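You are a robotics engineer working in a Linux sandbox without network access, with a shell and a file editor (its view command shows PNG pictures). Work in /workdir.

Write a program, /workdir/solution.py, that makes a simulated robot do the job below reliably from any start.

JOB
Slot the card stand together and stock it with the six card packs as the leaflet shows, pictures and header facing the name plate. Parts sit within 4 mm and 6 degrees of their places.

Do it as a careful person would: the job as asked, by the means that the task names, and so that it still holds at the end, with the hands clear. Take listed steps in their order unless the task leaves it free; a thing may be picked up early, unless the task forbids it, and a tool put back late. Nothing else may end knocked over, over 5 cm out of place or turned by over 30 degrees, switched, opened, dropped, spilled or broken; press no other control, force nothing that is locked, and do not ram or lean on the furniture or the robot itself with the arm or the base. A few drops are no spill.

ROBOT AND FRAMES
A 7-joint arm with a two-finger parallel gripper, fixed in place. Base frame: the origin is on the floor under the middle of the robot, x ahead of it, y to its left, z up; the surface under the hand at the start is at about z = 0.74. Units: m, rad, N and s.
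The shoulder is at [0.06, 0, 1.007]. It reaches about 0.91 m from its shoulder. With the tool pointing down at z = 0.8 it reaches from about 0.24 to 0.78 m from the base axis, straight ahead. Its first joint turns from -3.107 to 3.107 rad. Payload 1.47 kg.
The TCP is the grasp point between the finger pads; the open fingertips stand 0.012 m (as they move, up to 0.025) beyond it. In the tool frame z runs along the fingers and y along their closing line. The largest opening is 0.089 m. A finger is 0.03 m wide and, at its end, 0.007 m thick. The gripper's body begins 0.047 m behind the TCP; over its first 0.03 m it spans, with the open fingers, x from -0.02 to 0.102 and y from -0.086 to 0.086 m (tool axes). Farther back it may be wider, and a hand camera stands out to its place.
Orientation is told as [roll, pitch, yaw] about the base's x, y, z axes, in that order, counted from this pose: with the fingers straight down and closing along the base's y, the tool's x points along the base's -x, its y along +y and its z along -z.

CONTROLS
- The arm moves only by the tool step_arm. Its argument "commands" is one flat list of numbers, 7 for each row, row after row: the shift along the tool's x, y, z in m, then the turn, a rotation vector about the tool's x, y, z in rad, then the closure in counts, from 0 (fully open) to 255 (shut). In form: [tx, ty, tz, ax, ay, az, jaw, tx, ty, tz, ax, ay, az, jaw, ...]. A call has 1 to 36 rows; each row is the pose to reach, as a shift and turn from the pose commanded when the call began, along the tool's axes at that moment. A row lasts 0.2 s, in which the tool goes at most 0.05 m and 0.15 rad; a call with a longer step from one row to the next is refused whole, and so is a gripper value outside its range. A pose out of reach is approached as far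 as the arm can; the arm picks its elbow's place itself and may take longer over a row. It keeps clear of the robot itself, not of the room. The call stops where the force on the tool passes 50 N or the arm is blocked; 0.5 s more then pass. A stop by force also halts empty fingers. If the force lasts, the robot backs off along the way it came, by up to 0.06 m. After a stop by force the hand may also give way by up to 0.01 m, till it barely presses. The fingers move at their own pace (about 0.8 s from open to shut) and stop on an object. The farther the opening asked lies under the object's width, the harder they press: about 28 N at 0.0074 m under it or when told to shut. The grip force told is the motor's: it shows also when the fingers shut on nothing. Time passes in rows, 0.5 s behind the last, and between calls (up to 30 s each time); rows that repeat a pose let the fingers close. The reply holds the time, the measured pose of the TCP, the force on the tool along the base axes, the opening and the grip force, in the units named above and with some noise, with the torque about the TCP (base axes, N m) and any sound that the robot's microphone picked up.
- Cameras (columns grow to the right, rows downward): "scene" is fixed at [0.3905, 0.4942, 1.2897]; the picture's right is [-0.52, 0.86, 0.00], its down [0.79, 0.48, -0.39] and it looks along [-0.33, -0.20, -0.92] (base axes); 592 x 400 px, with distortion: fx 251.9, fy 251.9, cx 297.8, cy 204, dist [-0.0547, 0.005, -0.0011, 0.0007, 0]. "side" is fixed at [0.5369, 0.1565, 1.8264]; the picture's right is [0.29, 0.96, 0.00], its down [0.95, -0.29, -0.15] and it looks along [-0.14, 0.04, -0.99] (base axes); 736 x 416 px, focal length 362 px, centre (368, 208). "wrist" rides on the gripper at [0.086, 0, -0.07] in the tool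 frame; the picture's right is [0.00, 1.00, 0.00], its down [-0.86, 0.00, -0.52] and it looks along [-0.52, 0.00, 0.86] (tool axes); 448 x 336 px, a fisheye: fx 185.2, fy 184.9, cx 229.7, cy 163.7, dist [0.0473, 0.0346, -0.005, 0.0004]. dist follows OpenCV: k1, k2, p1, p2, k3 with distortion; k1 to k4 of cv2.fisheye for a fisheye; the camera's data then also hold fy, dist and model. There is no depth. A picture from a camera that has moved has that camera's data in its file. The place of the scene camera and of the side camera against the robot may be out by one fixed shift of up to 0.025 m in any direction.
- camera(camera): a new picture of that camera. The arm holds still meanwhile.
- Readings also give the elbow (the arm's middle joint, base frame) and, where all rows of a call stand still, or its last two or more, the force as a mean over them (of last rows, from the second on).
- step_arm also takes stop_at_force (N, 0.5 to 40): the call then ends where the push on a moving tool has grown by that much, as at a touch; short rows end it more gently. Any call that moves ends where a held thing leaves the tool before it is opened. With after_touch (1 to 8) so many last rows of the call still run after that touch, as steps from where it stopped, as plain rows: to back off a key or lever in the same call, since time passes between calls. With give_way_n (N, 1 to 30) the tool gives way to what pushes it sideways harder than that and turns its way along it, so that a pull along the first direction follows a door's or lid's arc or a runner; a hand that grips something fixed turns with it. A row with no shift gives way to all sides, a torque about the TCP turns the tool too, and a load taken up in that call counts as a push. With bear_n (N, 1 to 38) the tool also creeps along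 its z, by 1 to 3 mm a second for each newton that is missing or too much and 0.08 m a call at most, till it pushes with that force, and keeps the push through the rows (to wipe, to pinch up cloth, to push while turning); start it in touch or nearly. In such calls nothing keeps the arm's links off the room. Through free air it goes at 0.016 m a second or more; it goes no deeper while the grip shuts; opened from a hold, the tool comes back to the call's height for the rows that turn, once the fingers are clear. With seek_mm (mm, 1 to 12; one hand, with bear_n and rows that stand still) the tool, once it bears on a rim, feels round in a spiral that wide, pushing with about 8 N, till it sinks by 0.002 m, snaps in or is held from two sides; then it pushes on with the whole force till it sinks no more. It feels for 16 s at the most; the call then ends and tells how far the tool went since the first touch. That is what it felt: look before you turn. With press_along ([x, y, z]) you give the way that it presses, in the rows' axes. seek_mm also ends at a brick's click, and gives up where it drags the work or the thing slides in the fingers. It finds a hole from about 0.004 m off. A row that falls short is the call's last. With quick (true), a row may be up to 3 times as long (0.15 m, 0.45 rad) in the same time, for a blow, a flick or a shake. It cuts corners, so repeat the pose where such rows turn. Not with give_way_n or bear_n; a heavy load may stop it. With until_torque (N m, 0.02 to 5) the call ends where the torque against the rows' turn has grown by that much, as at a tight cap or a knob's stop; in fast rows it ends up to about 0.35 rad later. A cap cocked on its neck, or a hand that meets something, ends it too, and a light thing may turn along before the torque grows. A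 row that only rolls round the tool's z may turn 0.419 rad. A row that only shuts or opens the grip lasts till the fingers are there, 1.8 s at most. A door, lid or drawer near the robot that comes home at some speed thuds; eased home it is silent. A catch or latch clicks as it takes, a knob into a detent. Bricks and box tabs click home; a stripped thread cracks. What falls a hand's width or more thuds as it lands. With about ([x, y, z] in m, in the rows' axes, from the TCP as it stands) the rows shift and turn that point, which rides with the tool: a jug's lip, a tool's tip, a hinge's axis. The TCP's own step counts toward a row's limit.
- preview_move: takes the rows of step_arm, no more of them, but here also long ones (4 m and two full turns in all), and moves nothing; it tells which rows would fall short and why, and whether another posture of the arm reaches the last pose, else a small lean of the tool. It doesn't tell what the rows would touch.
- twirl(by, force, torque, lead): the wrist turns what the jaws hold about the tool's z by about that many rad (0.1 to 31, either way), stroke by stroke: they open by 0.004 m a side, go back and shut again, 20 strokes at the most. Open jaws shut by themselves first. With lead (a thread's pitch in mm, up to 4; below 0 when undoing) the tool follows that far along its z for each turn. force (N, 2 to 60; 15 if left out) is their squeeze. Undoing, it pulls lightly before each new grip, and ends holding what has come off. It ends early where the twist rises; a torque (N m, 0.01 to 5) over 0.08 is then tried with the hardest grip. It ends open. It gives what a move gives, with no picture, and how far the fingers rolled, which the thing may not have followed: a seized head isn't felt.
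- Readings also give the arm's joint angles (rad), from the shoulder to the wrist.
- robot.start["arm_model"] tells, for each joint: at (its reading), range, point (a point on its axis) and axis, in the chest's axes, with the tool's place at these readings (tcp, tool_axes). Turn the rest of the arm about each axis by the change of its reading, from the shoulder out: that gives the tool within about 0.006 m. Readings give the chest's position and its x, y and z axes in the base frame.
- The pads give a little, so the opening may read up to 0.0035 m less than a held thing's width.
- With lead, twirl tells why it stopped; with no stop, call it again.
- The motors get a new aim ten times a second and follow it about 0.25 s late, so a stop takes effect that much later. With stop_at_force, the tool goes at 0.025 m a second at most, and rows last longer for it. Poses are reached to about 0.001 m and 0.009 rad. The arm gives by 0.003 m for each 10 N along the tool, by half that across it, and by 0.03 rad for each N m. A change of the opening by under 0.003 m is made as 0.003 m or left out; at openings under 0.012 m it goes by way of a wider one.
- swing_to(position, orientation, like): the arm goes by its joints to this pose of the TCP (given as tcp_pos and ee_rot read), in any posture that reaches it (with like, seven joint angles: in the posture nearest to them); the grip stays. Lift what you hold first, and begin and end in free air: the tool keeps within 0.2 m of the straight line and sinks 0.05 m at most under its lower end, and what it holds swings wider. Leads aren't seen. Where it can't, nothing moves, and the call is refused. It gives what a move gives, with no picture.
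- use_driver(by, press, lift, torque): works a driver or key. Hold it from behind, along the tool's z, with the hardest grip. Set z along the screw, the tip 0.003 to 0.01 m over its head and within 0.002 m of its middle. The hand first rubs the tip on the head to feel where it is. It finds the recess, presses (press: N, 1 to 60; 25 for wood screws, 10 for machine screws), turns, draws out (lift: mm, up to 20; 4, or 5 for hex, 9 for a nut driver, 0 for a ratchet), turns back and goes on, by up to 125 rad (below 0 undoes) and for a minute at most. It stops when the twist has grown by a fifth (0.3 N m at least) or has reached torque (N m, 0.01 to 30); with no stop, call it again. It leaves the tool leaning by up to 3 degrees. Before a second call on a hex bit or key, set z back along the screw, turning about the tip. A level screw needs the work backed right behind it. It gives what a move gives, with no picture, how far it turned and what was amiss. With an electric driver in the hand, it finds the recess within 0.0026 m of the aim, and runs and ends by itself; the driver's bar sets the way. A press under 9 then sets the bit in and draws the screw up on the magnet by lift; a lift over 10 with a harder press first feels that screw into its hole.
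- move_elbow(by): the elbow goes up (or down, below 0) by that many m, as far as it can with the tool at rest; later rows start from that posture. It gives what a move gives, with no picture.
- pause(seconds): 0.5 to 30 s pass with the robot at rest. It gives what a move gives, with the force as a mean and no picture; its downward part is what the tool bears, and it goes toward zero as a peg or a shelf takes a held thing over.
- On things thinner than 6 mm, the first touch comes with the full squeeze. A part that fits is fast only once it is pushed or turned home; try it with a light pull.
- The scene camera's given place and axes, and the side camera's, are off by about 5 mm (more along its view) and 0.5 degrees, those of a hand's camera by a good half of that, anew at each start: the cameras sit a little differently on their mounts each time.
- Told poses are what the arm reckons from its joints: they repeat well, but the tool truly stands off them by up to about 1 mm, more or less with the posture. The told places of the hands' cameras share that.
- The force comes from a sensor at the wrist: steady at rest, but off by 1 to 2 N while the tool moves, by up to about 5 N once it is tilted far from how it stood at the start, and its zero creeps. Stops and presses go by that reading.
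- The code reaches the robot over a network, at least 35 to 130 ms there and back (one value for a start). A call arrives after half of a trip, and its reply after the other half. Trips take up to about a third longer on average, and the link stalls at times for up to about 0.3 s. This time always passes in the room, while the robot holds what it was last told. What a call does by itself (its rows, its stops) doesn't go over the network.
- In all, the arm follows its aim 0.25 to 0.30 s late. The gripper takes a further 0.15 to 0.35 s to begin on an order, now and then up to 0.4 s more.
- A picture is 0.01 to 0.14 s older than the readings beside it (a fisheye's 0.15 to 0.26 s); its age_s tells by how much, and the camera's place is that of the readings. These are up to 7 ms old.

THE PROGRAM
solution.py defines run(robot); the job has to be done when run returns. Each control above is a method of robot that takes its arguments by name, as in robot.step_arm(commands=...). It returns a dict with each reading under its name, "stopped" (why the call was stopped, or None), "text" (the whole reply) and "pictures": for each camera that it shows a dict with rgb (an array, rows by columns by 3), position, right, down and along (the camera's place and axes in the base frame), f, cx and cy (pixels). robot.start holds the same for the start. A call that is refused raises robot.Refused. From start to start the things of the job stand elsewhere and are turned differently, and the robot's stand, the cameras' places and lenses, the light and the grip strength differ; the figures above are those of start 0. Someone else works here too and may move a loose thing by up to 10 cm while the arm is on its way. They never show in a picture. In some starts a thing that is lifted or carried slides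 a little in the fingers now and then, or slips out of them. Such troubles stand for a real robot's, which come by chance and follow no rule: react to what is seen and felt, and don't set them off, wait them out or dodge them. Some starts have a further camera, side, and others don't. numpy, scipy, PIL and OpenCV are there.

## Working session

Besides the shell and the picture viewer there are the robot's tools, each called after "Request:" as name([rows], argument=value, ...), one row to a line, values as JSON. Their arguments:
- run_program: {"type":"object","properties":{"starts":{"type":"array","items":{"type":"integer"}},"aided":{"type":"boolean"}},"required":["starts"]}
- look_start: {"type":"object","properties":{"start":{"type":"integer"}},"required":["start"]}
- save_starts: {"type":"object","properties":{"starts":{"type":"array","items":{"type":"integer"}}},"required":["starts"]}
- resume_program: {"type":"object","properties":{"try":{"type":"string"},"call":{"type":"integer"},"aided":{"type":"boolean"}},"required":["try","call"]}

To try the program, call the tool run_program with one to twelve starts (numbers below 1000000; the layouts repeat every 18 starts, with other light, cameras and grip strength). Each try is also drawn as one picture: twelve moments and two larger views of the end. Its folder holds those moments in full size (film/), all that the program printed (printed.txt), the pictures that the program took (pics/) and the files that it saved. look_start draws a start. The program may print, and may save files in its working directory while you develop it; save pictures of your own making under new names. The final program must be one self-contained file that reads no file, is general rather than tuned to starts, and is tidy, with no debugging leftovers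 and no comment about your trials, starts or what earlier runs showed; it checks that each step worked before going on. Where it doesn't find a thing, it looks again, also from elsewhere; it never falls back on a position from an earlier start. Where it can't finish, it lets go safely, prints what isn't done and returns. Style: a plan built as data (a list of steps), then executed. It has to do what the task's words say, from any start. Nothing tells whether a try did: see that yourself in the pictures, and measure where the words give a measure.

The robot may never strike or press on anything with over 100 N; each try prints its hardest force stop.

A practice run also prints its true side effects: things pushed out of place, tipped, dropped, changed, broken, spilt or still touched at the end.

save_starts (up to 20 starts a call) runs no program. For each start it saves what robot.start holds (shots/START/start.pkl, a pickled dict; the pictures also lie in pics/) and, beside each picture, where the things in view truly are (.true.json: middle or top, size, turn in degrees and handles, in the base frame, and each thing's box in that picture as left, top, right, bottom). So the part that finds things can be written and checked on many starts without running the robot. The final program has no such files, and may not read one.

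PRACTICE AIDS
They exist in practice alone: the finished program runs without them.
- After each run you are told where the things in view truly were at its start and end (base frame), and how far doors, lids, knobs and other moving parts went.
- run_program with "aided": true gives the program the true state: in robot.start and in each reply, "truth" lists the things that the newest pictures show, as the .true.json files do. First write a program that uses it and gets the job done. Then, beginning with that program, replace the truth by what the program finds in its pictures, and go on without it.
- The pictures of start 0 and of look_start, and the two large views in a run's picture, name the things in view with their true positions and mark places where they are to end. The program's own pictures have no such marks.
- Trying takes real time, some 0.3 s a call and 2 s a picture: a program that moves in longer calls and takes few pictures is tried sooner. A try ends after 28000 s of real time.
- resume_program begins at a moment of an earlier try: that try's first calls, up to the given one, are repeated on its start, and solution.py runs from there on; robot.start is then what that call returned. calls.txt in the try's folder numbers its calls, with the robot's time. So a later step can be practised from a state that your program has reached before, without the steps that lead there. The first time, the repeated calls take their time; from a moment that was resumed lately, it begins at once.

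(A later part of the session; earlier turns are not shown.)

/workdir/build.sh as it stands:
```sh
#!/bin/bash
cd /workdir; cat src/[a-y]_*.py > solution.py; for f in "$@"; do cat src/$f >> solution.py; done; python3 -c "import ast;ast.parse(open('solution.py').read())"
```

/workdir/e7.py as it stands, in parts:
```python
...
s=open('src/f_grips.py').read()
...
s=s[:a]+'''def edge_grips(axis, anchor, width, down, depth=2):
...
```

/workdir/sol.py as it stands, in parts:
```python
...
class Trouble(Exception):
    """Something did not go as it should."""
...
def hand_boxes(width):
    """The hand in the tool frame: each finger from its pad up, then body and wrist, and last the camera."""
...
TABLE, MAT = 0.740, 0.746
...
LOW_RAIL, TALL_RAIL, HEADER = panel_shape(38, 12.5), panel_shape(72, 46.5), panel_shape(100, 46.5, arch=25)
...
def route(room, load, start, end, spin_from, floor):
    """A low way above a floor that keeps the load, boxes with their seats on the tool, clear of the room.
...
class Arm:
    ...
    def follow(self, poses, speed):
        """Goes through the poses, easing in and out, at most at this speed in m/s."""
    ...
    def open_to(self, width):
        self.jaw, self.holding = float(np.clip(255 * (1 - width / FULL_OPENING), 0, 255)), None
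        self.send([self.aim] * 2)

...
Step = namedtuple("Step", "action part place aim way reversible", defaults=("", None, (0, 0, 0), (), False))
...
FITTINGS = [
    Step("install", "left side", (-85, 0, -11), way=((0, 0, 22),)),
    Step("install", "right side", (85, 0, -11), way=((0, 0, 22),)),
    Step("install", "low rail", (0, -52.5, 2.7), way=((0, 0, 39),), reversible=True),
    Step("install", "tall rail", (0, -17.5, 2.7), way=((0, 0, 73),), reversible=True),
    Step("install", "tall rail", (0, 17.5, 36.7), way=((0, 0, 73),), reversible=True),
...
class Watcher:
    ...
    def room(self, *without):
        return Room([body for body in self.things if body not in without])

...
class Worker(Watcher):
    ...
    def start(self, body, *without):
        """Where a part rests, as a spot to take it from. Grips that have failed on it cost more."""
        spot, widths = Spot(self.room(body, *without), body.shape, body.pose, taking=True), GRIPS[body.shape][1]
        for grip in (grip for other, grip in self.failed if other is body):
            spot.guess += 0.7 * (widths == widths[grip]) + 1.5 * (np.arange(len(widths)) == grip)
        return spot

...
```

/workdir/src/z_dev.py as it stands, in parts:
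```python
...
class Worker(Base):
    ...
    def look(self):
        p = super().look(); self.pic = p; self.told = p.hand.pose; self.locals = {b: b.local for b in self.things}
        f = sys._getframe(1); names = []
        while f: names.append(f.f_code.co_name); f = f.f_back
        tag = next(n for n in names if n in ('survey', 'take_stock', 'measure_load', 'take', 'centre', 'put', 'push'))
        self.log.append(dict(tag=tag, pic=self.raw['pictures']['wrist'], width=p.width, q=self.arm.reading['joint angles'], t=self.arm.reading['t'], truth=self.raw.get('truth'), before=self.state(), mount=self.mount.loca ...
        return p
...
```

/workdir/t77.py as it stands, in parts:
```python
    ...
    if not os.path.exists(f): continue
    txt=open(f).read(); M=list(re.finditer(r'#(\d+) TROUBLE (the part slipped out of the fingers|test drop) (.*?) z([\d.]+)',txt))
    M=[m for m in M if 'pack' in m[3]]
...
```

```bash
cd /workdir && sed -n 1,200p runs/056_start136/detail.txt | grep -v "feel False" | cut -c1-210 | sed -n 1,95p; grep centre runs/056_start136/detail.txt
```

```text
  >> 217.6 [] None
move low rail final w5 lean 1>0
0 t223 take low rail 0.48/69 d[-0.0 -2.3 0.2 1.8 0.1 -0.2] hand[0.8 -0.4 1.6] 
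** lose low rail
** t223 #1 TROUBLE the low rail is not where it was None z0.844
   at ['attempt', 'install', 'advance', 'shift_part', 'shift_part', 'take', 'confirm']
adjust 3 #4 3.7 1.4 -4.1 -0.3 0.2 0.2 rack:0.83 tall:0.94 tall:0.92 left:0.94 righ:0.91 head:0.97 plin:0.99 shel:0.00 stra:0.96 stra:0.82 shel:0.00 sunf:0.00 sunf:0.94 shel:0.33 rose:0.94 rose:0.92
  find low rail True 3 0.99/241 4s [227.1 322.1 766.5 -85.   34.8 -34.8] sound 0.92
adjust 3 #4 3.7 1.4 -4.1 -0.3 0.2 0.2 rack:0.97 tall:0.94 tall:0.92 left:0.94 righ:0.90 head:0.97 plin:0.99 shel:0.00 stra:0.96 stra:0.78 shel:0.00 sunf:0.00 sunf:0.93 shel:0.33 rose:0.94 rose:0.92 low :0.99
** move tall rail aside w5 lean 0>0
4 t262 take tall rail 0.94/142 d[-0.2 -0.9 -0.0 -0.8 -0.2 0.0] hand[0.1 -0.0 0.6] 
5 t267 take tall rail 0.84/60 d[0.6 -0.3 -0.0 0.2 0.1 -0.2] hand[0.2 -0.1 0.6] 
6 t273 measure_load tall rail 0.95/109 d[0.4 0.4 -2.2 -0.3 0.1 -0.1] hand[-0.2 0.9 0.6] 
  >> 275.7 ["stopped in row 4: the force on the tool changed by as much as was asked; the commanded pose now lies on the row's line, as far along as the tool got"] stopped in row 4: the force on the tool change
  feel True -0.4 -0.2 -20.5 0.0 -0.3 -0.2 | 0.1 -0.4 0.0
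7 t281 measure_load tall rail 0.86/109 d[-0.0 -0.0 -0.8 0.0 -0.0 0.0] hand[-0.1 0.8 0.5] 
  feel True -0.1 0.5 -8.3 -0.0 0.0 0.2 | 0.1 -0.2 -0.2
8 t287 put tall rail 0.84/141 d[0.2 0.4 -0.3 -0.0 0.5 -0.1] hand[-0.2 0.8 0.1] 
** move low rail aside w38 lean 26>64
9 t294 take low rail 0.98/180 d[0.7 0.2 -0.0 -0.1 0.0 -0.2] hand[-0.9 0.1 0.8] 
10 t299 take low rail 0.94/179 d[0.0 -0.2 0.4 0.1 0.2 -0.0] hand[-0.9 0.1 0.9] 
11 t310 measure_load low rail 0.82/180 d[0.1 -0.1 0.1 0.1 -0.0 0.0] hand[1.0 0.5 1.0] 
  feel True 5.6 -0.1 -2.7 -0.0 0.1 -0.2 | 0.2 0.8 2.8
12 t316 put low rail 0.95/168 d[-0.3 0.8 -1.2 -0.2 -0.1 0.1] hand[1.5 0.3 1.5] 
move low rail final w5 lean 60>30
13 t331 take low rail 0.20/69 d[0.4 2.8 0.4 -1.6 0.2 -0.7] hand[1.4 -0.7 0.9] 
** lose low rail
** t331 #14 TROUBLE the low rail is not where it was None z0.875
   at ['attempt', 'install', 'advance', 'shift_part', 'shift_part', 'take', 'confirm']
adjust 3 #17 3.7 1.4 -4.1 -0.3 0.2 0.2 rack:0.89 tall:0.95 tall:0.86 left:0.82 righ:0.85 head:0.95 plin:0.96 shel:0.88 stra:0.94 stra:0.79 shel:0.86 sunf:0.84 sunf:0.96 shel:0.91 rose:0.95 rose:0.92
  find low rail True 3 0.87/188 0s [241.9 309.2 850.6 -34.7 -85.1 -34.6] sound 0.82
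adjust 3 #17 3.7 1.4 -4.1 -0.3 0.2 0.2 rack:0.97 tall:0.96 tall:0.87 left:0.82 righ:0.84 head:0.96 plin:0.95 shel:0.88 stra:0.94 stra:0.80 shel:0.81 sunf:0.84 sunf:0.95 shel:0.91 rose:0.94 rose:0.92 low :0.91
move low rail final w5 lean 60>30
17 t366 take low rail 0.91/87 d[0.2 -0.3 0.1 -0.2 -0.4 0.1] hand[1.3 -0.8 0.9] 
18 t371 take low rail 0.88/102 d[-0.3 -0.4 -0.7 0.1 0.1 -0.0] hand[1.2 -0.8 1.0] 
19 t381 measure_load low rail 0.91/85 d[0.1 0.1 -0.8 -0.2 0.1 -0.2] hand[-1.2 -0.3 1.1] 
  feel True -2.3 -0.4 -4.4 -0.1 0.3 -0.0 | 0.2 0.6 0.8
20 t389 put low rail 0.79/111 d[-0.8 0.3 0.8 0.3 -0.2 0.0] hand[-0.9 -0.3 2.3] rack:0.21
move tall rail final w5 lean 0>0
21 t395 take tall rail 0.79/119 d[0.1 0.8 -0.3 0.2 -0.5 0.1] hand[-1.2 -1.0 0.5] 
22 t400 take tall rail 0.81/115 d[-0.1 -0.3 0.2 0.3 -0.1 -0.3] hand[-1.0 -0.9 0.6] 
23 t408 measure_load tall rail 0.88/111 d[-0.4 0.0 -0.3 -0.0 -0.1 -0.0] hand[-0.1 -0.1 0.3] left side:0.84
  feel True -0.2 0.4 -12.6 0.1 0.2 0.1 | -0.7 -0.6 0.3
24 t417 put tall rail 0.94/132 d[-0.2 -0.1 -0.8 0.1 -0.2 0.2] hand[-0.3 -0.4 0.7] left side:0.80
move tall rail final w5 lean 0>0
25 t422 take tall rail 0.70/140 d[-0.3 -0.4 -0.0 -0.4 0.3 0.2] hand[-0.3 -0.1 0.8] 
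26 t427 take tall rail 0.97/113 d[0.2 0.1 0.1 -0.1 0.1 -0.3] hand[-0.0 0.2 0.6] 
27 t436 measure_load tall rail 0.86/115 d[0.1 0.2 3.1 -0.2 0.1 0.2] hand[-0.6 -0.1 0.3] 
  feel True 0.4 0.4 -10.1 -0.2 0.1 0.1 | -0.4 -0.5 0.2
28 t445 put tall rail 0.93/132 d[-0.0 0.2 -0.1 -0.2 0.0 -0.1] hand[-0.8 0.2 0.4] 
move header final w5 lean 0>0
29 t450 take header 0.89/62 d[-0.4 -0.1 -0.4 0.3 -0.0 0.6] hand[0.3 -0.2 0.5] 
30 t455 take header 0.84/102 d[-0.2 0.1 0.1 -0.2 -0.0 -0.0] hand[-0.5 -0.0 0.8] 
31 t463 measure_load header 0.82/105 d[0.2 0.1 5.6 -0.1 0.2 -0.2] hand[-0.6 0.4 -0.0] 
  feel True 0.0 0.7 -27.7 0.1 -0.1 -0.1 | -0.3 -0.5 -0.5
  feel True -0.0 0.4 -16.0 0.1 0.0 -0.1 | -0.2 -0.3 -0.9
32 t474 measure_load header 0.76/31 d[-0.3 -0.3 0.8 0.3 -0.1 0.2] hand[-0.4 0.7 -0.2] 
33 t483 put header 0.65/108 d[0.5 0.4 0.2 -0.2 0.6 -0.6] hand[-0.6 0.4 -0.2] 
adjust 3 #37 3.7 1.4 -4.1 -0.3 0.2 0.2 rack:0.99 tall:0.96 tall:0.96 left:0.73 righ:0.64 head:0.80 plin:0.94 shel:0.93 stra:0.95 stra:0.69 shel:0.92 sunf:0.95 sunf:0.97 shel:0.95 rose:0.89 rose:0.95 low :0.91
adjust 3 #37 3.7 1.4 -4.1 -0.3 0.2 0.2 rack:0.99 tall:0.97 tall:0.95 left:0.75 righ:0.68 head:0.81 plin:0.95 shel:0.95 stra:0.95 stra:0.69 shel:0.94 sunf:0.95 sunf:0.97 shel:0.95 rose:0.88 rose:0.95 low :0.92
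** review header redo ['header']
move header final w5 lean 2>0
37 t505 take header 0.75/107 d[0.2 0.1 -0.1 -1.3 0.4 -0.0] hand[-0.5 0.0 0.7] left side:0.44
38 t510 take header 0.86/56 d[-0.6 0.1 0.1 -0.0 -0.2 -0.1] hand[-0.1 -0.0 0.7] left side:0.40
39 t514 measure_load header 0.71/56 d[-0.0 0.0 0.2 0.0 -0.0 -0.1] hand[-0.3 0.0 0.5] 
  feel True 0.6 0.3 -2.2 -0.3 0.1 0.0 | 0.1 -0.2 0.9
40 t523 put header 0.76/105 d[-0.1 0.2 -1.0 -0.3 0.2 -0.3] hand[-0.3 0.4 0.4] 
move shelf final w4 lean 15>15
41 t533 take shelf 0.98/89 d[-0.4 0.0 0.0 0.0 0.1 0.0] hand[-1.3 -1.5 1.5] 
42 t538 take shelf 0.97/120 d[-0.3 0.7 -0.0 -0.3 -0.0 -0.1] hand[-1.5 -1.5 1.7] 
43 t555 measure_load shelf 0.98/226 d[-0.2 -0.5 0.6 -0.3 -0.1 -0.1] hand[-0.5 -0.2 0.6] 
44 t559 measure_load shelf 0.98/226 d[-0.1 -0.1 0.0 -0.2 -0.1 -0.1] hand[-0.4 -0.3 0.9] 
  feel True -1.4 0.5 -4.6 0.0 0.0 0.1 | 0.0 -0.4 0.6
45 t568 put shelf 0.92/62 d[0.2 0.3 0.6 0.4 0.2 0.0] hand[-0.4 -0.1 0.9] 
move shelf final w4 lean 15>15
46 t580 take shelf 0.97/99 d[1.0 -0.4 0.1 -0.0 0.0 -0.3] hand[-1.8 -1.1 1.3] 
47 t585 take shelf 0.99/214 d[0.3 0.8 0.7 -0.0 -0.2 -0.1] hand[-0.3 -1.6 0.9] 
  >> 591.5 ['heard: thud', 'stopped in row 19: the held thing left the tool; the commanded pose is now the measured one'] stopped in row 19: the held thing left the tool; the commanded pose is now the measured 
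** t592 #48 TROUBLE the part slipped out of the fingers shelf z1.035
   at ['attempt', 'install', 'advance', 'shift_part', 'shift_part', 'put', 'go', 'follow', 'send']
** lose shelf
  >> 594.9 ['out of reach, approached as far as the arm can: row 7 (row 7: the arm is stretched; short by 0.005 m and 0.0 rad)'] None
  feel True 3.8 5.1 22.5 -0.1 -0.1 -0.1 | -0.4 -0.6 -0.4
adjust 3 #51 3.7 1.4 -4.1 -0.3 0.2 0.2 rack:0.98 tall:0.86 tall:0.49 left:0.87 righ:0.88 head:0.90 plin:0.95 shel:0.00 stra:0.97 stra:0.62 sunf:0.99 sunf:0.97 shel:0.97 rose:0.97 rose:0.97 low :0.40
** lose strawberry pack
  find shelf True 3 0.99/220 1s [754.9 215.7 747.1   0.1  -0.4 165.3] sound 0.90
  find strawberry pack True 3 0.97/56 3s [ 697.6 -129.4  781.8   84.6  -63.1   70. ] sound 0.74
  find strawberry pack True 3 0.97/56 3s [ 697.6 -129.4  781.8   84.6  -63.1   70. ] sound 0.74
  find strawberry pack True 7 0.98/125 0s [ 698.5 -130.8  780.5    8.    -0.6  102.8] sound 0.86
adjust 7 #55 3.7 1.4 -4.1 -0.3 0.2 0.2 rack:0.99 tall:0.80 tall:0.62 left:0.87 righ:0.88 head:0.82 plin:0.97 shel:0.00 stra:0.97 sunf:0.99 sunf:0.95 shel:0.99 rose:0.96 rose:0.97 low :0.84 shel:0.98 stra:0.98
move shelf final w4 lean 0>0
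55 t642 take shelf 0.96/98 d[-0.1 -0.0 0.1 -0.0 -0.0 -0.2] hand[-0.3 -0.3 1.5] 
56 t647 take shelf 0.97/73 d[0.3 -0.0 0.4 0.0 -0.0 -0.0] hand[-0.1 -1.0 1.3] low rail:0.07
57 t655 measure_load shelf 0.94/75 d[0.0 0.1 0.1 0.0 0.1 -0.0] hand[-0.2 -0.4 1.0] 
58 t658 measure_load shelf 0.95/77 d[0.1 -0.1 -0.1 -0.0 -0.0 -0.1] hand[-0.6 0.1 1.3] 
69 t757 centre rose pack 0.99/159 d[-0.5 0.0 0.3 -0.4 -0.0 -0.0] hand[-0.7 0.0 1.1] 
75 t794 centre rose pack 0.99/155 d[0.1 -0.6 0.1 -0.4 -0.0 -0.2] hand[-0.6 -0.2 1.4] 
81 t841 centre sunflower pack 0.99/161 d[-0.8 -0.3 -0.1 -0.4 -0.0 0.0] hand[-0.8 -0.0 1.7] 
91 t920 centre sunflower pack 0.99/143 d[-0.0 0.5 -0.1 -0.2 -0.0 0.3] hand[2.3 0.5 1.7] 
97 t959 centre strawberry pack 0.98/159 d[-0.6 -0.7 0.1 -0.8 0.0 -0.0] hand[2.0 0.4 1.0] tall rail:0.50
103 t1008 centre strawberry pack 0.96/154 d[0.9 -0.0 0.1 -0.6 -0.0 0.1] hand[1.2 0.2 1.4] 
```

```bash
cd /workdir && cat > src/z_drop4.py <<'E'

# dev only: lets go of the rails on the way, to exercise the recovery
Logged = Worker
PLAN = [Step("survey"), *FITTINGS[:5]]
class Worker(Logged):
    def __init__(self, robot):
        super().__init__(robot); self.dropped = set(); self.rng = np.random.default_rng(int(abs(robot.start['joint angles'][0]) * 1e3 + robot.start['pictures']['wrist']['rgb'].sum()) % 99991)
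    def go(self, pose, speed=0.14, floor=MAT + 0.085):
        b, arm = self.held, self.arm
        if b and b.shape in (LOW_RAIL, TALL_RAIL) and b not in self.dropped and any(s.part == b.name for s in FITTINGS if s not in self.placed and all(x in self.placed for x in FITTINGS[:FITTINGS.index(s)])):
            self.dropped.add(b)
            legs = route(self.room(b), [(np.eye(4), hand_boxes(round(arm.width, 3))), (b.local, b.shape.boxes)], arm.aim, pose, arm.spin, floor)
            P = sum(legs, []); u = self.rng.uniform(.2, 1)
            k = int(len(legs[0]) * u) if self.rng.random() < .5 else len(legs[0]) + int((len(P) - len(legs[0])) * (u - .2))
            arm.follow(P[:k + 1], speed); w = arm.width; arm.open_to(w + .004); arm.open_to(0)
            raise Trouble('test drop')
        super().go(pose, speed, floor)
    def attempt(self, step):
        self.fails = 0
        return super().attempt(step)
    def take_stock(self, target):
        self.fails += 1
        if self.fails > 5: raise RuntimeError('gave up')
        return super().take_stock(target)
E
./build.sh z_dev.py z_drop4.py
```

```text
(no output)
```

Request:
run_program(starts=[55,56,57,59,60,63,65,66], aided=true)

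```text
start 55: the program ran to its end; ended at 957 s after 400 calls; force stops 0; side effects: none; picture: runs/057_start55/film.png
truly, at the start (base frame, m): stand plinth middle [0.249, 0.343, 0.755], turned -141.0 degrees; stepped side middle [0.088, 0.597, 0.824], turned -131.0 degrees; stepped side middle [0.129, 0.644, 0.824], turned -131.0 degrees; low rail middle [-0.002, 0.494, 0.771], turned -41.0 degrees; tall rail middle [0.027, 0.528, 0.788], turned -41.0 degrees; tall rail middle [0.057, 0.562, 0.788], turned -41.0 degrees; header panel middle [0.162, 0.682, 0.814], turned -41.0 degrees; divided shelf middle [0.514, 0.302, 0.772], turned -38.0 degrees; strawberry card pack middle [0.371, 0.253, 0.784], turned -38.0 degrees; strawberry card pack middle [0.448, 0.076, 0.784], turned 82.0 degrees; divided shelf middle [0.588, 0.32, 0.772], turned -46.0 degrees; sunflower card pack middle [0.474, 0.241, 0.784], turned -125.0 degrees; sunflower card pack middle [0.34, 0.178, 0.784], turned -13.0 degrees; divided shelf middle [0.349, 0.566, 0.772], turned -40.0 degrees; rose card pack middle [0.536, 0.172, 0.784], turned 120.0 degrees; rose card pack middle [0.612, 0.392, 0.784], turned 148.0 degrees
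truly, at the end (base frame, m): stand plinth middle [0.249, 0.343, 0.755], turned -141.0 degrees; stepped side middle [0.312, 0.395, 0.825], turned -141.0 degrees; stepped side middle [0.186, 0.293, 0.825], turned -141.0 degrees; low rail middle [0.216, 0.384, 0.786], turned 39.0 degrees; tall rail middle [0.238, 0.357, 0.803], turned 39.0 degrees; tall rail middle [0.217, 0.48, 0.748], turned -138.0 degrees; header panel middle [0.164, 0.684, 0.814], turned -41.0 degrees; divided shelf middle [0.514, 0.302, 0.772], turned -38.0 degrees; strawberry card pack middle [0.371, 0.253, 0.784], turned -38.0 degrees; strawberry card pack middle [0.448, 0.076, 0.784], turned 82.0 degrees; divided shelf middle [0.588, 0.32, 0.772], turned -46.0 degrees; sunflower card pack middle [0.474, 0.241, 0.784], turned -125.0 degrees; sunflower card pack middle [0.34, 0.178, 0.784], turned -13.0 degrees; divided shelf middle [0.349, 0.566, 0.772], turned -40.0 degrees; rose card pack middle [0.536, 0.172, 0.784], turned 120.0 degrees; rose card pack middle [0.612, 0.392, 0.784], turned 148.0 degrees
Traceback (most recent call last):
  File "solution.py", line 2189, in run
    try: _run(robot)
         ~~~~^^^^^^^
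  File "solution.py", line 2102, in run
    trouble = worker.attempt(step)
  File "solution.py", line 2215, in attempt
    return super().attempt(step)
           ~~~~~~~~~~~~~~~^^^^^^
  File "solution.py", line 2085, in attempt
    self.take_stock(self.plinth.pose[:3, 3] if self.focus is None else self.focus)
    ~~~~~~~~~~~~~~~^^^^^^^^^^^^^^^^^^^^^^^^^^^^^^^^^^^^^^^^^^^^^^^^^^^^^^^^^^^^^^^
  File "solution.py", line 2218, in take_stock
    if self.fails > 5: raise RuntimeError('gave up')
                       ^^^^^^^^^^^^^^^^^^^^^^^^^^^^^
RuntimeError: gave up

review right side redo []; t181 #25 TROUBLE test drop low rail z0.914; lose low rail; review low rail redo []; t262 #37 TROUBLE test drop tall rail z0.888; lose tall rail; t300 #41 TROUBLE the fingers missed the tall rail tall rail z0.839; lose tall rail; push tall rail 44.4 -37.3; lose tall rail; lose tall rail; move tall rail aside w5 lean 43>15; t623 #75 TROUBLE test drop tall rail z1.014; lose tall rail; move tall rail aside w72 lean 35>55; t671 #80 TROUBLE a move stopped: it fell short tall rail z0.945; move tall rail aside w72 lean 35>55; t735 #87 TROUBLE a move stopped: it fell short tall rail z0.935; move tall rail aside w72 lean 35>55; t802 #94 TROUBLE a move stopped: it fell short tall rail z0.927; move tall rail aside w72 lean 35>55; t870 #101 TROUBLE a move stopped: it fell short tall rail z0.933; move tall rail aside w72 lean 35>55; t935 #108 TROUBLE a move stopped: it fell short tall rail z0.935 | worst 1.0

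start 56: the program ran to its end; ended at 440 s after 229 calls; force stops 0; side effects: none; picture: runs/057_start56/film.png
truly, at the start (base frame, m): stand plinth middle [0.53, 0.276, 0.755], turned -45.0 degrees; stepped side middle [0.365, 0.464, 0.824], turned -135.0 degrees; stepped side middle [0.409, 0.508, 0.824], turned -135.0 degrees; low rail middle [0.269, 0.368, 0.771], turned -45.0 degrees; tall rail middle [0.301, 0.4, 0.788], turned -45.0 degrees; tall rail middle [0.332, 0.431, 0.788], turned -45.0 degrees; header panel middle [0.445, 0.544, 0.814], turned -45.0 degrees; divided shelf middle [0.764, 0.156, 0.772], turned -45.0 degrees; strawberry card pack middle [0.758, -0.031, 0.784], turned 110.0 degrees; strawberry card pack middle [0.731, -0.146, 0.75], turned -157.0 degrees; divided shelf middle [0.802, 0.035, 0.772], turned 145.0 degrees; sunflower card pack middle [0.887, 0.194, 0.784], turned -26.0 degrees; sunflower card pack middle [0.632, -0.038, 0.784], turned -79.0 degrees; divided shelf middle [0.629, 0.375, 0.772], turned -45.0 degrees; rose card pack middle [0.672, 0.148, 0.784], turned -42.0 degrees; rose card pack middle [0.692, 0.035, 0.784], turned 120.0 degrees
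truly, at the end (base frame, m): stand plinth middle [0.53, 0.276, 0.755], turned -45.0 degrees; stepped side middle [0.473, 0.334, 0.825], turned -45.0 degrees; stepped side middle [0.587, 0.219, 0.825], turned -45.0 degrees; low rail middle [0.493, 0.239, 0.786], turned -45.0 degrees; tall rail middle [0.518, 0.263, 0.803], turned -45.0 degrees; tall rail middle [0.543, 0.288, 0.837], turned -45.0 degrees; header panel middle [0.445, 0.544, 0.814], turned -45.0 degrees; divided shelf middle [0.764, 0.156, 0.772], turned -45.0 degrees; strawberry card pack middle [0.758, -0.031, 0.784], turned 110.0 degrees; strawberry card pack middle [0.731, -0.146, 0.75], turned -157.0 degrees; divided shelf middle [0.802, 0.035, 0.772], turned 145.0 degrees; sunflower card pack middle [0.887, 0.194, 0.784], turned -26.0 degrees; sunflower card pack middle [0.632, -0.038, 0.784], turned -79.0 degrees; divided shelf middle [0.629, 0.375, 0.772], turned -45.0 degrees; rose card pack middle [0.672, 0.148, 0.784], turned -42.0 degrees; rose card pack middle [0.692, 0.035, 0.784], turned 120.0 degrees
Not in place: header, shelf, shelf, shelf, rose pack, rose pack, sunflower pack, sunflower pack, strawberry pack, strawberry pack
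t161 #21 TROUBLE test drop low rail z0.872; lose low rail; t194 #26 TROUBLE the part slipped out of the fingers low rail z0.822; lose low rail; t228 #31 TROUBLE the part slipped out of the fingers low rail z0.878; lose low rail; t289 #40 TROUBLE test drop tall rail z0.955; lose tall rail; t324 #45 TROUBLE the part slipped out of the fingers tall rail z0.847; lose tall rail; t387 #54 TROUBLE test drop tall rail z0.931; lose tall rail | worst 1.2

start 57: the program ran to its end; ended at 370 s after 168 calls; force stops 0; side effects: none; picture: runs/057_start57/film.png
truly, at the start (base frame, m): stand plinth middle [0.46, 0.205, 0.755], turned -45.0 degrees; stepped side middle [0.295, 0.393, 0.824], turned -135.0 degrees; stepped side middle [0.338, 0.437, 0.824], turned -135.0 degrees; low rail middle [0.198, 0.297, 0.771], turned -45.0 degrees; tall rail middle [0.23, 0.329, 0.788], turned -45.0 degrees; tall rail middle [0.262, 0.361, 0.788], turned -45.0 degrees; header panel middle [0.375, 0.474, 0.814], turned -45.0 degrees; divided shelf middle [0.693, 0.085, 0.772], turned -45.0 degrees; strawberry card pack middle [0.555, 0.032, 0.784], turned -42.0 degrees; strawberry card pack middle [0.631, 0.012, 0.784], turned -53.0 degrees; divided shelf middle [0.803, 0.147, 0.772], turned -142.0 degrees; sunflower card pack middle [0.783, -0.002, 0.784], turned 73.0 degrees; sunflower card pack middle [0.681, -0.029, 0.784], turned -131.0 degrees; divided shelf middle [0.62, 0.226, 0.772], turned 136.0 degrees; rose card pack middle [0.485, -0.048, 0.784], turned -49.0 degrees; rose card pack middle [0.718, -0.082, 0.784], turned -145.0 degrees
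truly, at the end (base frame, m): stand plinth middle [0.46, 0.205, 0.755], turned -45.0 degrees; stepped side middle [0.402, 0.262, 0.825], turned -45.0 degrees; stepped side middle [0.517, 0.148, 0.825], turned -45.0 degrees; low rail middle [0.423, 0.168, 0.786], turned 135.0 degrees; tall rail middle [0.447, 0.193, 0.803], turned 135.0 degrees; tall rail middle [0.472, 0.217, 0.837], turned 135.0 degrees; header panel middle [0.374, 0.474, 0.814], turned -45.0 degrees; divided shelf middle [0.693, 0.085, 0.772], turned -45.0 degrees; strawberry card pack middle [0.555, 0.032, 0.784], turned -42.0 degrees; strawberry card pack middle [0.631, 0.012, 0.784], turned -53.0 degrees; divided shelf middle [0.803, 0.147, 0.772], turned -142.0 degrees; sunflower card pack middle [0.783, -0.002, 0.784], turned 73.0 degrees; sunflower card pack middle [0.681, -0.029, 0.784], turned -131.0 degrees; divided shelf middle [0.62, 0.226, 0.772], turned 136.0 degrees; rose card pack middle [0.485, -0.048, 0.784], turned -49.0 degrees; rose card pack middle [0.718, -0.082, 0.784], turned -145.0 degrees
Not in place: header, shelf, shelf, shelf, rose pack, rose pack, sunflower pack, sunflower pack, strawberry pack, strawberry pack
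t154 #21 TROUBLE test drop low rail z0.892; lose low rail; t233 #30 TROUBLE test drop tall rail z1.015; lose tall rail; t308 #39 TROUBLE test drop tall rail z1.016; lose tall rail | worst 1.2

start 59: the program ran to its end; ended at 596 s after 279 calls; force stops 0; side effects: none; picture: runs/057_start59/film.png
truly, at the start (base frame, m): stand plinth middle [0.395, 0.319, 0.755], turned -155.0 degrees; stepped side middle [0.259, 0.5, 0.824], turned -135.0 degrees; stepped side middle [0.303, 0.543, 0.824], turned -135.0 degrees; low rail middle [0.163, 0.403, 0.771], turned -45.0 degrees; tall rail middle [0.194, 0.435, 0.788], turned -45.0 degrees; tall rail middle [0.226, 0.467, 0.788], turned -45.0 degrees; header panel middle [0.339, 0.58, 0.814], turned -45.0 degrees; divided shelf middle [0.63, 0.2, 0.772], turned 146.0 degrees; strawberry card pack middle [0.52, 0.138, 0.784], turned -42.0 degrees; strawberry card pack middle [0.615, -0.035, 0.784], turned 113.0 degrees; divided shelf middle [0.704, 0.237, 0.772], turned -45.0 degrees; sunflower card pack middle [0.789, 0.26, 0.784], turned -92.0 degrees; sunflower card pack middle [0.474, 0.092, 0.784], turned -49.0 degrees; divided shelf middle [0.523, 0.41, 0.772], turned -45.0 degrees; rose card pack middle [0.566, 0.184, 0.784], turned -42.0 degrees; rose card pack middle [0.73, 0.078, 0.784], turned -153.0 degrees
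truly, at the end (base frame, m): stand plinth middle [0.395, 0.319, 0.755], turned -155.0 degrees; stepped side middle [0.469, 0.353, 0.825], turned -155.0 degrees; stepped side middle [0.322, 0.285, 0.825], turned -155.0 degrees; low rail middle [0.374, 0.367, 0.786], turned 25.0 degrees; tall rail middle [0.402, 0.304, 0.837], turned -155.0 degrees; tall rail middle [0.388, 0.335, 0.803], turned -155.0 degrees; header panel middle [0.342, 0.582, 0.814], turned -45.0 degrees; divided shelf middle [0.63, 0.2, 0.772], turned 146.0 degrees; strawberry card pack middle [0.52, 0.138, 0.784], turned -42.0 degrees; strawberry card pack middle [0.615, -0.035, 0.784], turned 113.0 degrees; divided shelf middle [0.704, 0.237, 0.772], turned -45.0 degrees; sunflower card pack middle [0.789, 0.26, 0.784], turned -92.0 degrees; sunflower card pack middle [0.474, 0.092, 0.784], turned -49.0 degrees; divided shelf middle [0.523, 0.41, 0.772], turned -45.0 degrees; rose card pack middle [0.566, 0.184, 0.784], turned -42.0 degrees; rose card pack middle [0.73, 0.078, 0.784], turned -153.0 degrees
Not in place: header, shelf, shelf, shelf, rose pack, rose pack, sunflower pack, sunflower pack, strawberry pack, strawberry pack
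t144 #21 TROUBLE the part slipped out of the fingers low rail z0.823; lose low rail; t183 #26 TROUBLE test drop low rail z0.911; lose low rail; t254 #35 TROUBLE test drop tall rail z0.984; lose tall rail; t298 #40 TROUBLE test drop tall rail z0.957; lose tall rail; lose tall rail; move tall rail aside w72 lean 37>55; t348 #45 TROUBLE the part slipped out of the fingers tall rail z0.911; lose tall rail; move tall rail aside w72 lean 63>35; move tall rail aside w72 lean 26>64; t467 #58 TROUBLE the part slipped out of the fingers tall rail z0.820; lose tall rail; move tall rail aside w72 lean 10>35; lose tall rail; review None redo [] | worst 0.9

start 60: the program ran to its end; ended at 545 s after 281 calls; force stops 0; side effects: none; picture: runs/057_start60/film.png
truly, at the start (base frame, m): stand plinth middle [0.391, 0.175, 0.755], turned 149.0 degrees; stepped side middle [0.287, 0.416, 0.824], turned -135.0 degrees; stepped side middle [0.331, 0.46, 0.824], turned -135.0 degrees; low rail middle [0.191, 0.32, 0.771], turned -45.0 degrees; tall rail middle [0.222, 0.351, 0.788], turned -45.0 degrees; tall rail middle [0.254, 0.383, 0.788], turned -45.0 degrees; header panel middle [0.368, 0.496, 0.814], turned -45.0 degrees; divided shelf middle [0.685, 0.107, 0.772], turned -45.0 degrees; strawberry card pack middle [0.604, 0.064, 0.784], turned -114.0 degrees; strawberry card pack middle [0.598, -0.092, 0.784], turned 120.0 degrees; divided shelf middle [0.731, 0.153, 0.772], turned -45.0 degrees; sunflower card pack middle [0.747, -0.021, 0.784], turned 48.0 degrees; sunflower card pack middle [0.674, 0.001, 0.784], turned 131.0 degrees; divided shelf middle [0.551, 0.326, 0.772], turned -45.0 degrees; rose card pack middle [0.798, 0.154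, 0.784], turned 126.0 degrees; rose card pack middle [0.542, 0.0, 0.784], turned -63.0 degrees
truly, at the end (base frame, m): stand plinth middle [0.391, 0.175, 0.755], turned 149.0 degrees; stepped side middle [0.461, 0.134, 0.825], turned 149.0 degrees; stepped side middle [0.322, 0.217, 0.825], turned 149.0 degrees; low rail middle [0.419, 0.221, 0.786], turned 149.0 degrees; tall rail middle [0.401, 0.191, 0.803], turned 149.0 degrees; tall rail middle [0.383, 0.16, 0.837], turned -31.0 degrees; header panel middle [0.371, 0.499, 0.814], turned -45.0 degrees; divided shelf middle [0.685, 0.107, 0.772], turned -45.0 degrees; strawberry card pack middle [0.604, 0.064, 0.784], turned -114.0 degrees; strawberry card pack middle [0.598, -0.092, 0.784], turned 120.0 degrees; divided shelf middle [0.731, 0.153, 0.772], turned -45.0 degrees; sunflower card pack middle [0.747, -0.021, 0.784], turned 48.0 degrees; sunflower card pack middle [0.674, 0.001, 0.784], turned 131.0 degrees; divided shelf middle [0.551, 0.326, 0.772], turned -45.0 degrees; rose card pack middle [0.798, 0.154, 0.784], turned 126.0 degrees; rose card pack middle [0.542, 0.0, 0.784], turned -63.0 degrees
Not in place: header, shelf, shelf, shelf, rose pack, rose pack, sunflower pack, sunflower pack, strawberry pack, strawberry pack
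review left side redo []; review right side redo []; t222 #32 TROUBLE test drop low rail z0.909; lose low rail; t256 #37 TROUBLE the part slipped out of the fingers low rail z0.895; lose low rail; t290 #42 TROUBLE the part slipped out of the fingers low rail z0.898; lose low rail; t361 #51 TROUBLE test drop tall rail z0.985; lose tall rail; move tall rail aside w72 lean 19>64; review tall rail redo []; t490 #67 TROUBLE test drop tall rail z1.015; lose tall rail | worst 1.1

start 63: the program ran to its end; ended at 672 s after 348 calls; force stops 0; side effects: none; picture: runs/057_start63/film.png
truly, at the start (base frame, m): stand plinth middle [0.486, 0.257, 0.755], turned 54.0 degrees; stepped side middle [0.307, 0.453, 0.824], turned -131.0 degrees; stepped side middle [0.348, 0.5, 0.824], turned -131.0 degrees; low rail middle [0.218, 0.35, 0.771], turned -41.0 degrees; tall rail middle [0.248, 0.384, 0.788], turned -41.0 degrees; tall rail middle [0.277, 0.418, 0.788], turned -41.0 degrees; header panel middle [0.382, 0.539, 0.814], turned -41.0 degrees; divided shelf middle [0.727, 0.174, 0.772], turned -41.0 degrees; strawberry card pack middle [0.593, 0.111, 0.784], turned -38.0 degrees; strawberry card pack middle [0.676, 0.002, 0.784], turned 20.0 degrees; divided shelf middle [0.84, 0.242, 0.772], turned 23.0 degrees; sunflower card pack middle [0.723, 0.085, 0.784], turned -38.0 degrees; sunflower card pack middle [0.555, 0.049, 0.784], turned 62.0 degrees; divided shelf middle [0.565, 0.404, 0.772], turned -47.0 degrees; rose card pack middle [0.584, -0.031, 0.784], turned -49.0 degrees; rose card pack middle [0.771, 0.024, 0.784], turned -135.0 degrees
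truly, at the end (base frame, m): stand plinth middle [0.486, 0.257, 0.755], turned 54.0 degrees; stepped side middle [0.438, 0.192, 0.825], turned 54.0 degrees; stepped side middle [0.533, 0.323, 0.825], turned 54.0 degrees; low rail middle [0.528, 0.226, 0.786], turned -126.0 degrees; tall rail middle [0.499, 0.247, 0.803], turned 54.0 degrees; tall rail middle [0.471, 0.268, 0.837], turned -126.0 degrees; header panel middle [0.381, 0.539, 0.814], turned -41.0 degrees; divided shelf middle [0.727, 0.174, 0.772], turned -41.0 degrees; strawberry card pack middle [0.593, 0.111, 0.784], turned -38.0 degrees; strawberry card pack middle [0.676, 0.002, 0.784], turned 20.0 degrees; divided shelf middle [0.84, 0.242, 0.772], turned 23.0 degrees; sunflower card pack middle [0.723, 0.085, 0.784], turned -38.0 degrees; sunflower card pack middle [0.555, 0.049, 0.784], turned 62.0 degrees; divided shelf middle [0.565, 0.404, 0.772], turned -47.0 degrees; rose card pack middle [0.584, -0.031, 0.784], turned -49.0 degrees; rose card pack middle [0.771, 0.024, 0.784], turned -135.0 degrees
Not in place: header, shelf, shelf, shelf, rose pack, rose pack, sunflower pack, sunflower pack, strawberry pack, strawberry pack
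review left side redo []; t193 #25 TROUBLE test drop low rail z0.985; lose low rail; move low rail aside w38 lean 13>12; move low rail aside w38 lean 35>55; lose shelf; t259 #33 TROUBLE the shelf is not where it was None z0.830; move low rail aside w38 lean 35>55; lose shelf; t288 #37 TROUBLE the shelf is not where it was None z0.829; move low rail aside w38 lean 35>55; swung low rail -3.1 3.4 -0.2 0.1 0.1 3.1; review None redo []; t483 #61 TROUBLE test drop tall rail z0.987; lose tall rail; t523 #66 TROUBLE test drop tall rail z0.959; lose tall rail; move tall rail aside w72 lean 55>35 | worst 2.5

start 65: the program ran to its end; ended at 341 s after 172 calls; force stops 0; side effects: none; picture: runs/057_start65/film.png
truly, at the start (base frame, m): stand plinth middle [0.493, 0.207, 0.755], turned -138.0 degrees; stepped side middle [0.371, 0.399, 0.824], turned -134.0 degrees; stepped side middle [0.414, 0.443, 0.824], turned -134.0 degrees; low rail middle [0.276, 0.301, 0.771], turned -44.0 degrees; tall rail middle [0.307, 0.333, 0.788], turned -44.0 degrees; tall rail middle [0.339, 0.365, 0.788], turned -44.0 degrees; header panel middle [0.45, 0.48, 0.814], turned -44.0 degrees; divided shelf middle [0.797, 0.093, 0.772], turned 125.0 degrees; strawberry card pack middle [0.636, 0.04, 0.784], turned -41.0 degrees; strawberry card pack middle [0.634, -0.113, 0.784], turned -38.0 degrees; divided shelf middle [0.801, 0.178, 0.772], turned 140.0 degrees; sunflower card pack middle [0.771, 0.023, 0.784], turned -41.0 degrees; sunflower card pack middle [0.591, -0.006, 0.784], turned -48.0 degrees; divided shelf middle [0.663, 0.293, 0.772], turned 132.0 degrees; rose card pack middle [0.699, 0.075, 0.784], turned -112.0 degrees; rose card pack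 middle [0.813, -0.064, 0.784], turned -65.0 degrees
truly, at the end (base frame, m): stand plinth middle [0.493, 0.207, 0.755], turned -138.0 degrees; stepped side middle [0.553, 0.261, 0.825], turned -139.0 degrees; stepped side middle [0.432, 0.153, 0.825], turned -138.0 degrees; low rail middle [0.458, 0.247, 0.786], turned 42.0 degrees; tall rail middle [0.481, 0.22, 0.803], turned 42.0 degrees; tall rail middle [0.504, 0.194, 0.837], turned 42.0 degrees; header panel middle [0.45, 0.48, 0.814], turned -44.0 degrees; divided shelf middle [0.797, 0.093, 0.772], turned 125.0 degrees; strawberry card pack middle [0.636, 0.04, 0.784], turned -41.0 degrees; strawberry card pack middle [0.634, -0.113, 0.784], turned -38.0 degrees; divided shelf middle [0.801, 0.178, 0.772], turned 140.0 degrees; sunflower card pack middle [0.771, 0.023, 0.784], turned -41.0 degrees; sunflower card pack middle [0.591, -0.006, 0.784], turned -48.0 degrees; divided shelf middle [0.663, 0.293, 0.772], turned 132.0 degrees; rose card pack middle [0.699, 0.075, 0.784], turned -112.0 degrees; rose card pack middle [0.813, -0.064, 0.784], turned -65.0 degrees
Not in place: header, shelf, shelf, shelf, rose pack, rose pack, sunflower pack, sunflower pack, strawberry pack, strawberry pack
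t155 #21 TROUBLE test drop low rail z0.875; lose low rail; t219 #30 TROUBLE test drop tall rail z0.916; lose tall rail; t260 #35 TROUBLE test drop tall rail z0.902; lose tall rail | worst 1.2

start 66: the program ran to its end; ended at 424 s after 203 calls; force stops 0; side effects: none; picture: runs/057_start66/film.png
truly, at the start (base frame, m): stand plinth middle [0.371, 0.22, 0.755], turned 84.0 degrees; stepped side middle [0.231, 0.446, 0.824], turned -135.0 degrees; stepped side middle [0.275, 0.489, 0.824], turned -135.0 degrees; low rail middle [0.134, 0.349, 0.771], turned -45.0 degrees; tall rail middle [0.166, 0.381, 0.788], turned -45.0 degrees; tall rail middle [0.198, 0.413, 0.788], turned -45.0 degrees; header panel middle [0.312, 0.526, 0.814], turned -45.0 degrees; divided shelf middle [0.628, 0.136, 0.772], turned -45.0 degrees; strawberry card pack middle [0.49, 0.083, 0.784], turned -42.0 degrees; strawberry card pack middle [0.534, -0.075, 0.784], turned -149.0 degrees; divided shelf middle [0.717, 0.053, 0.772], turned 47.0 degrees; sunflower card pack middle [0.769, 0.197, 0.784], turned -129.0 degrees; sunflower card pack middle [0.606, 0.06, 0.784], turned -64.0 degrees; divided shelf middle [0.495, 0.355, 0.772], turned -45.0 degrees; rose card pack middle [0.636, 0.215, 0.784], turned 142.0 degrees; rose card pack middle [0.699, 0.137, 0.784], turned -28.0 degrees
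truly, at the end (base frame, m): stand plinth middle [0.372, 0.22, 0.755], turned 84.0 degrees; stepped side middle [0.364, 0.14, 0.825], turned 84.0 degrees; stepped side middle [0.38, 0.301, 0.825], turned 84.0 degrees; low rail middle [0.424, 0.215, 0.786], turned 84.0 degrees; tall rail middle [0.39, 0.218, 0.803], turned 84.0 degrees; tall rail middle [0.355, 0.222, 0.837], turned 84.0 degrees; header panel middle [0.312, 0.526, 0.814], turned -45.0 degrees; divided shelf middle [0.628, 0.136, 0.772], turned -45.0 degrees; strawberry card pack middle [0.49, 0.083, 0.784], turned -42.0 degrees; strawberry card pack middle [0.534, -0.075, 0.784], turned -149.0 degrees; divided shelf middle [0.717, 0.053, 0.772], turned 47.0 degrees; sunflower card pack middle [0.769, 0.197, 0.784], turned -129.0 degrees; sunflower card pack middle [0.606, 0.06, 0.784], turned -64.0 degrees; divided shelf middle [0.495, 0.355, 0.772], turned -45.0 degrees; rose card pack middle [0.636, 0.215, 0.784], turned 142.0 degrees; rose card pack middle [0.699, 0.137, 0.784], turned -28.0 degrees
Not in place: header, shelf, shelf, shelf, rose pack, rose pack, sunflower pack, sunflower pack, strawberry pack, strawberry pack
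review left side redo []; t212 #28 TROUBLE test drop low rail z0.877; lose low rail; t285 #37 TROUBLE test drop tall rail z0.987; lose tall rail; t325 #42 TROUBLE test drop tall rail z0.984; lose tall rail | worst 0.9
```

```bash
cd /workdir; grep -v "feel False" runs/057_start55/detail.txt | cut -c1-260 | awk '/t623/{f=1} f' | head -34; for s in 56 60; do grep -B7 "slipped out" runs/057_start$s/detail.txt | grep -v "^adjust" | cut -c1-150; done
```

```text
** t623 #75 TROUBLE test drop tall rail z1.014
   at ['attempt', 'install', 'advance', 'shift_part', 'shift_part', 'put', 'go']
** lose tall rail
adjust 3 #78 0.4 -0.5 -9.6 0.1 0.1 0.2 rack:0.99 left:0.88 righ:0.88 head:0.92 plin:0.94 stra:0.92 stra:0.96 sunf:0.99 sunf:0.97 rose:0.92 rose:0.97 shel:0.97 shel:0.96 shel:0.97 low :0.94 tall:0.97
  find tall rail True 3 0.99/353 2s [ 240.8  453.8  748.9   39.6 -103.  -102.5] sound 0.94
adjust 3 #78 0.4 -0.5 -9.6 0.1 0.1 0.2 rack:0.99 left:0.88 righ:0.87 head:0.92 plin:0.94 stra:0.93 stra:0.96 sunf:0.99 sunf:0.97 rose:0.92 rose:0.97 shel:0.97 shel:0.96 shel:0.97 low :0.94 tall:0.96 tall:0.99
** move tall rail aside w72 lean 35>55
78 t655 take tall rail 0.93/198 d[0.8 0.2 0.4 -0.1 -0.1 0.0] hand[-1.8 -1.2 0.9] header:0.90
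79 t661 take tall rail 0.97/265 d[0.0 0.2 -0.6 -0.3 -0.2 -0.1] hand[-1.7 -1.6 0.9] shelf:0.87
  >> 671.1 ["out of reach, approached as far as the arm can: row 3 (row 3: the arm would meet the robot's body; short by 0.009 m and 0.0 rad)"] None
** t671 #80 TROUBLE a move stopped: it fell short tall rail z0.945
   at ['attempt', 'install', 'advance', 'shift_part', 'shift_part', 'put', 'go', 'go', 'follow']
80 t683 measure_load tall rail 0.92/265 d[0.2 -0.2 -0.1 0.1 0.0 -0.3] hand[-1.8 -1.6 1.1] header:0.88,shelf:0.88
81 t689 put tall rail 0.89/196 d[0.2 0.1 -0.7 0.0 0.1 0.1] hand[-1.5 -1.1 1.1] header:0.91
adjust 3 #85 0.4 -0.5 -9.6 0.1 0.1 0.2 rack:0.98 left:0.86 righ:0.86 head:0.84 plin:0.89 stra:0.94 stra:0.92 sunf:0.97 sunf:0.97 rose:0.86 rose:0.94 shel:0.92 shel:0.92 shel:0.96 low :0.96 tall:0.96 tall:0.99
adjust 3 #85 0.4 -0.5 -9.6 0.1 0.1 0.2 rack:0.98 left:0.86 righ:0.85 head:0.83 plin:0.88 stra:0.93 stra:0.92 sunf:0.97 sunf:0.97 rose:0.86 rose:0.94 shel:0.93 shel:0.92 shel:0.97 low :0.96 tall:0.96 tall:0.99
** move tall rail aside w72 lean 35>55
85 t720 take tall rail 0.96/199 d[0.3 0.1 0.7 0.0 -0.1 -0.1] hand[-1.6 -1.8 0.4] header:0.90
86 t725 take tall rail 0.97/272 d[0.7 0.4 -0.5 0.2 -0.2 0.3] hand[-1.3 -2.1 0.6] shelf:0.91
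** t735 #87 TROUBLE a move stopped: it fell short tall rail z0.935
   at ['attempt', 'install', 'advance', 'shift_part', 'shift_part', 'put', 'go', 'go', 'follow']
87 t747 measure_load tall rail 0.91/266 d[0.2 -0.7 -0.3 -0.0 0.2 -0.6] hand[-2.0 -2.3 0.8] header:0.88,shelf:0.85
  feel True -0.9 -0.6 -0.8 0.0 0.1 0.1 | -0.9 0.9 0.3
88 t754 put tall rail 0.88/199 d[0.1 0.1 0.0 0.1 -0.0 0.2] hand[-1.8 -1.6 0.6] header:0.91
adjust 3 #92 0.4 -0.5 -9.6 0.1 0.1 0.2 rack:0.99 left:0.93 righ:0.89 head:0.97 plin:0.93 stra:0.96 stra:0.96 sunf:0.98 sunf:0.97 rose:0.73 rose:0.00 shel:0.95 shel:0.00 shel:0.97 low :0.94 tall:0.92 tall:0.99
adjust 3 #92 0.4 -0.5 -9.6 0.1 0.1 0.2 rack:0.99 left:0.93 righ:0.89 head:0.96 plin:0.93 stra:0.96 stra:0.96 sunf:0.98 sunf:0.97 rose:0.68 rose:0.00 shel:0.95 shel:0.00 shel:0.97 low :0.94 tall:0.92 tall:0.99
** move tall rail aside w72 lean 35>55
92 t786 take tall rail 0.96/199 d[0.7 0.0 0.2 -0.0 -0.1 -0.0] hand[-1.7 -1.0 0.8] 
93 t791 take tall rail 0.95/266 d[0.0 0.4 -0.6 0.1 -0.3 0.1] hand[-1.8 -1.3 1.0] shelf:0.88
** t802 #94 TROUBLE a move stopped: it fell short tall rail z0.927
   at ['attempt', 'install', 'advance', 'shift_part', 'shift_part', 'put', 'go', 'go', 'follow']
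94 t814 measure_load tall rail 0.95/266 d[-0.2 -0.2 -0.1 0.1 0.1 -0.4] hand[-1.9 -1.4 1.2] shelf:0.87
95 t820 put tall rail 0.96/199 d[0.8 0.0 0.3 -0.0 0.0 -0.0] hand[-1.6 -0.9 0.8] 
adjust 3 #99 0.4 -0.5 -9.6 0.1 0.1 0.2 rack:0.99 left:0.90 righ:0.87 head:0.88 plin:0.88 stra:0.98 stra:0.97 sunf:0.96 sunf:0.97 rose:0.59 rose:0.93 shel:0.93 shel:0.88 shel:0.92 low :0.94 tall:0.88 tall:0.99
  find low rail True 3 0.94/288 1s [267.8 367.6 752.1   0.4   0.2 -45.1] sound 0.91
move low rail final w5 lean 0>0
24 t188 take low rail 0.94/130 d[-0.1 -0.2 0.1 0.1 0.0 -0.0] hand[0.9 0.4 1.0] 
  feel False -0.3 -0.1 -0.2 -0.2 0.0 -0.0 | 0.2 0.1 0.1
25 t192 take low rail 0.92/103 d[0.4 -0.1 -0.3 0.1 -0.0 -0.1] hand[1.0 0.3 1.7] 
  >> 194.1 ['stopped in row 4: the held thing left the tool; the commanded pose is now the measured one'] stopped in row 4: the held thing left the to
** t194 #26 TROUBLE the part slipped out of the fingers low rail z0.822
--
  find low rail True 3 0.96/362 1s [267.9 367.3 752.7   0.2  -0.1 135.1] sound 0.92
move low rail final w5 lean 0>0
29 t220 take low rail 0.83/132 d[0.1 0.4 -0.4 0.0 -0.1 -0.1] hand[0.9 -0.2 1.4] 
  feel False -0.5 -0.4 0.4 -0.1 0.1 -0.1 | 0.3 0.0 0.2
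30 t225 take low rail 0.93/107 d[-0.2 0.3 -0.1 -0.1 0.0 -0.1] hand[0.8 0.1 1.3] 
  feel False -0.9 0.2 -0.0 -0.1 0.1 -0.1 | 0.4 0.1 -0.1
** t228 #31 TROUBLE the part slipped out of the fingers low rail z0.878
--
  find tall rail True 3 0.94/327 1s [299.7 399.  752.7  -0.1   0.1 -45.1] sound 0.91
move tall rail final w5 lean 0>0
43 t317 take tall rail 0.98/131 d[0.2 -0.1 -0.0 0.2 0.3 -0.0] hand[0.4 0.3 0.8] 
  feel False -0.5 0.3 -0.1 -0.1 0.1 0.2 | 0.4 -0.1 0.2
44 t322 take tall rail 0.93/111 d[-0.3 0.0 0.1 -0.0 -0.1 0.2] hand[0.8 -0.1 1.0] 
** t324 #45 TROUBLE the part slipped out of the fingers tall rail z0.847
move low rail final w5 lean 6>0
35 t248 take low rail 0.96/134 d[0.0 0.2 0.2 -0.2 -0.1 -0.2] hand[-0.6 0.1 -0.1] 
  feel False -0.2 -0.1 0.1 0.0 -0.2 0.2 | 0.1 -0.3 0.1
36 t253 take low rail 0.98/117 d[-0.6 -0.2 0.2 0.1 -0.2 -0.2] hand[-0.6 -0.6 0.7] 
  feel False -0.0 0.6 0.2 0.2 -0.3 0.2 | 0.2 0.2 -0.6
  >> 256.5 ['stopped in row 6: the held thing left the tool; the commanded pose is now the measured one'] stopped in row 6: the held thing left the to
** t256 #37 TROUBLE the part slipped out of the fingers low rail z0.895
--
  find low rail True 3 0.86/318 0s [388.7 354.6 756.5   7.6  -3.8 144.8] sound 0.82
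move low rail final w5 lean 6>0
40 t282 take low rail 0.97/136 d[-0.2 -0.3 -0.4 0.2 -0.4 -0.3] hand[-0.9 -0.7 1.0] 
  feel False -0.1 1.0 0.1 0.2 -0.0 -0.1 | 0.7 0.1 0.2
41 t287 take low rail 0.98/117 d[0.2 0.2 0.5 -0.1 0.2 -0.2] hand[-0.9 -0.8 0.7] 
  feel False 0.1 0.3 -0.6 -0.0 -0.4 -0.1 | 0.6 -0.2 -0.4
** t290 #42 TROUBLE the part slipped out of the fingers low rail z0.898
```

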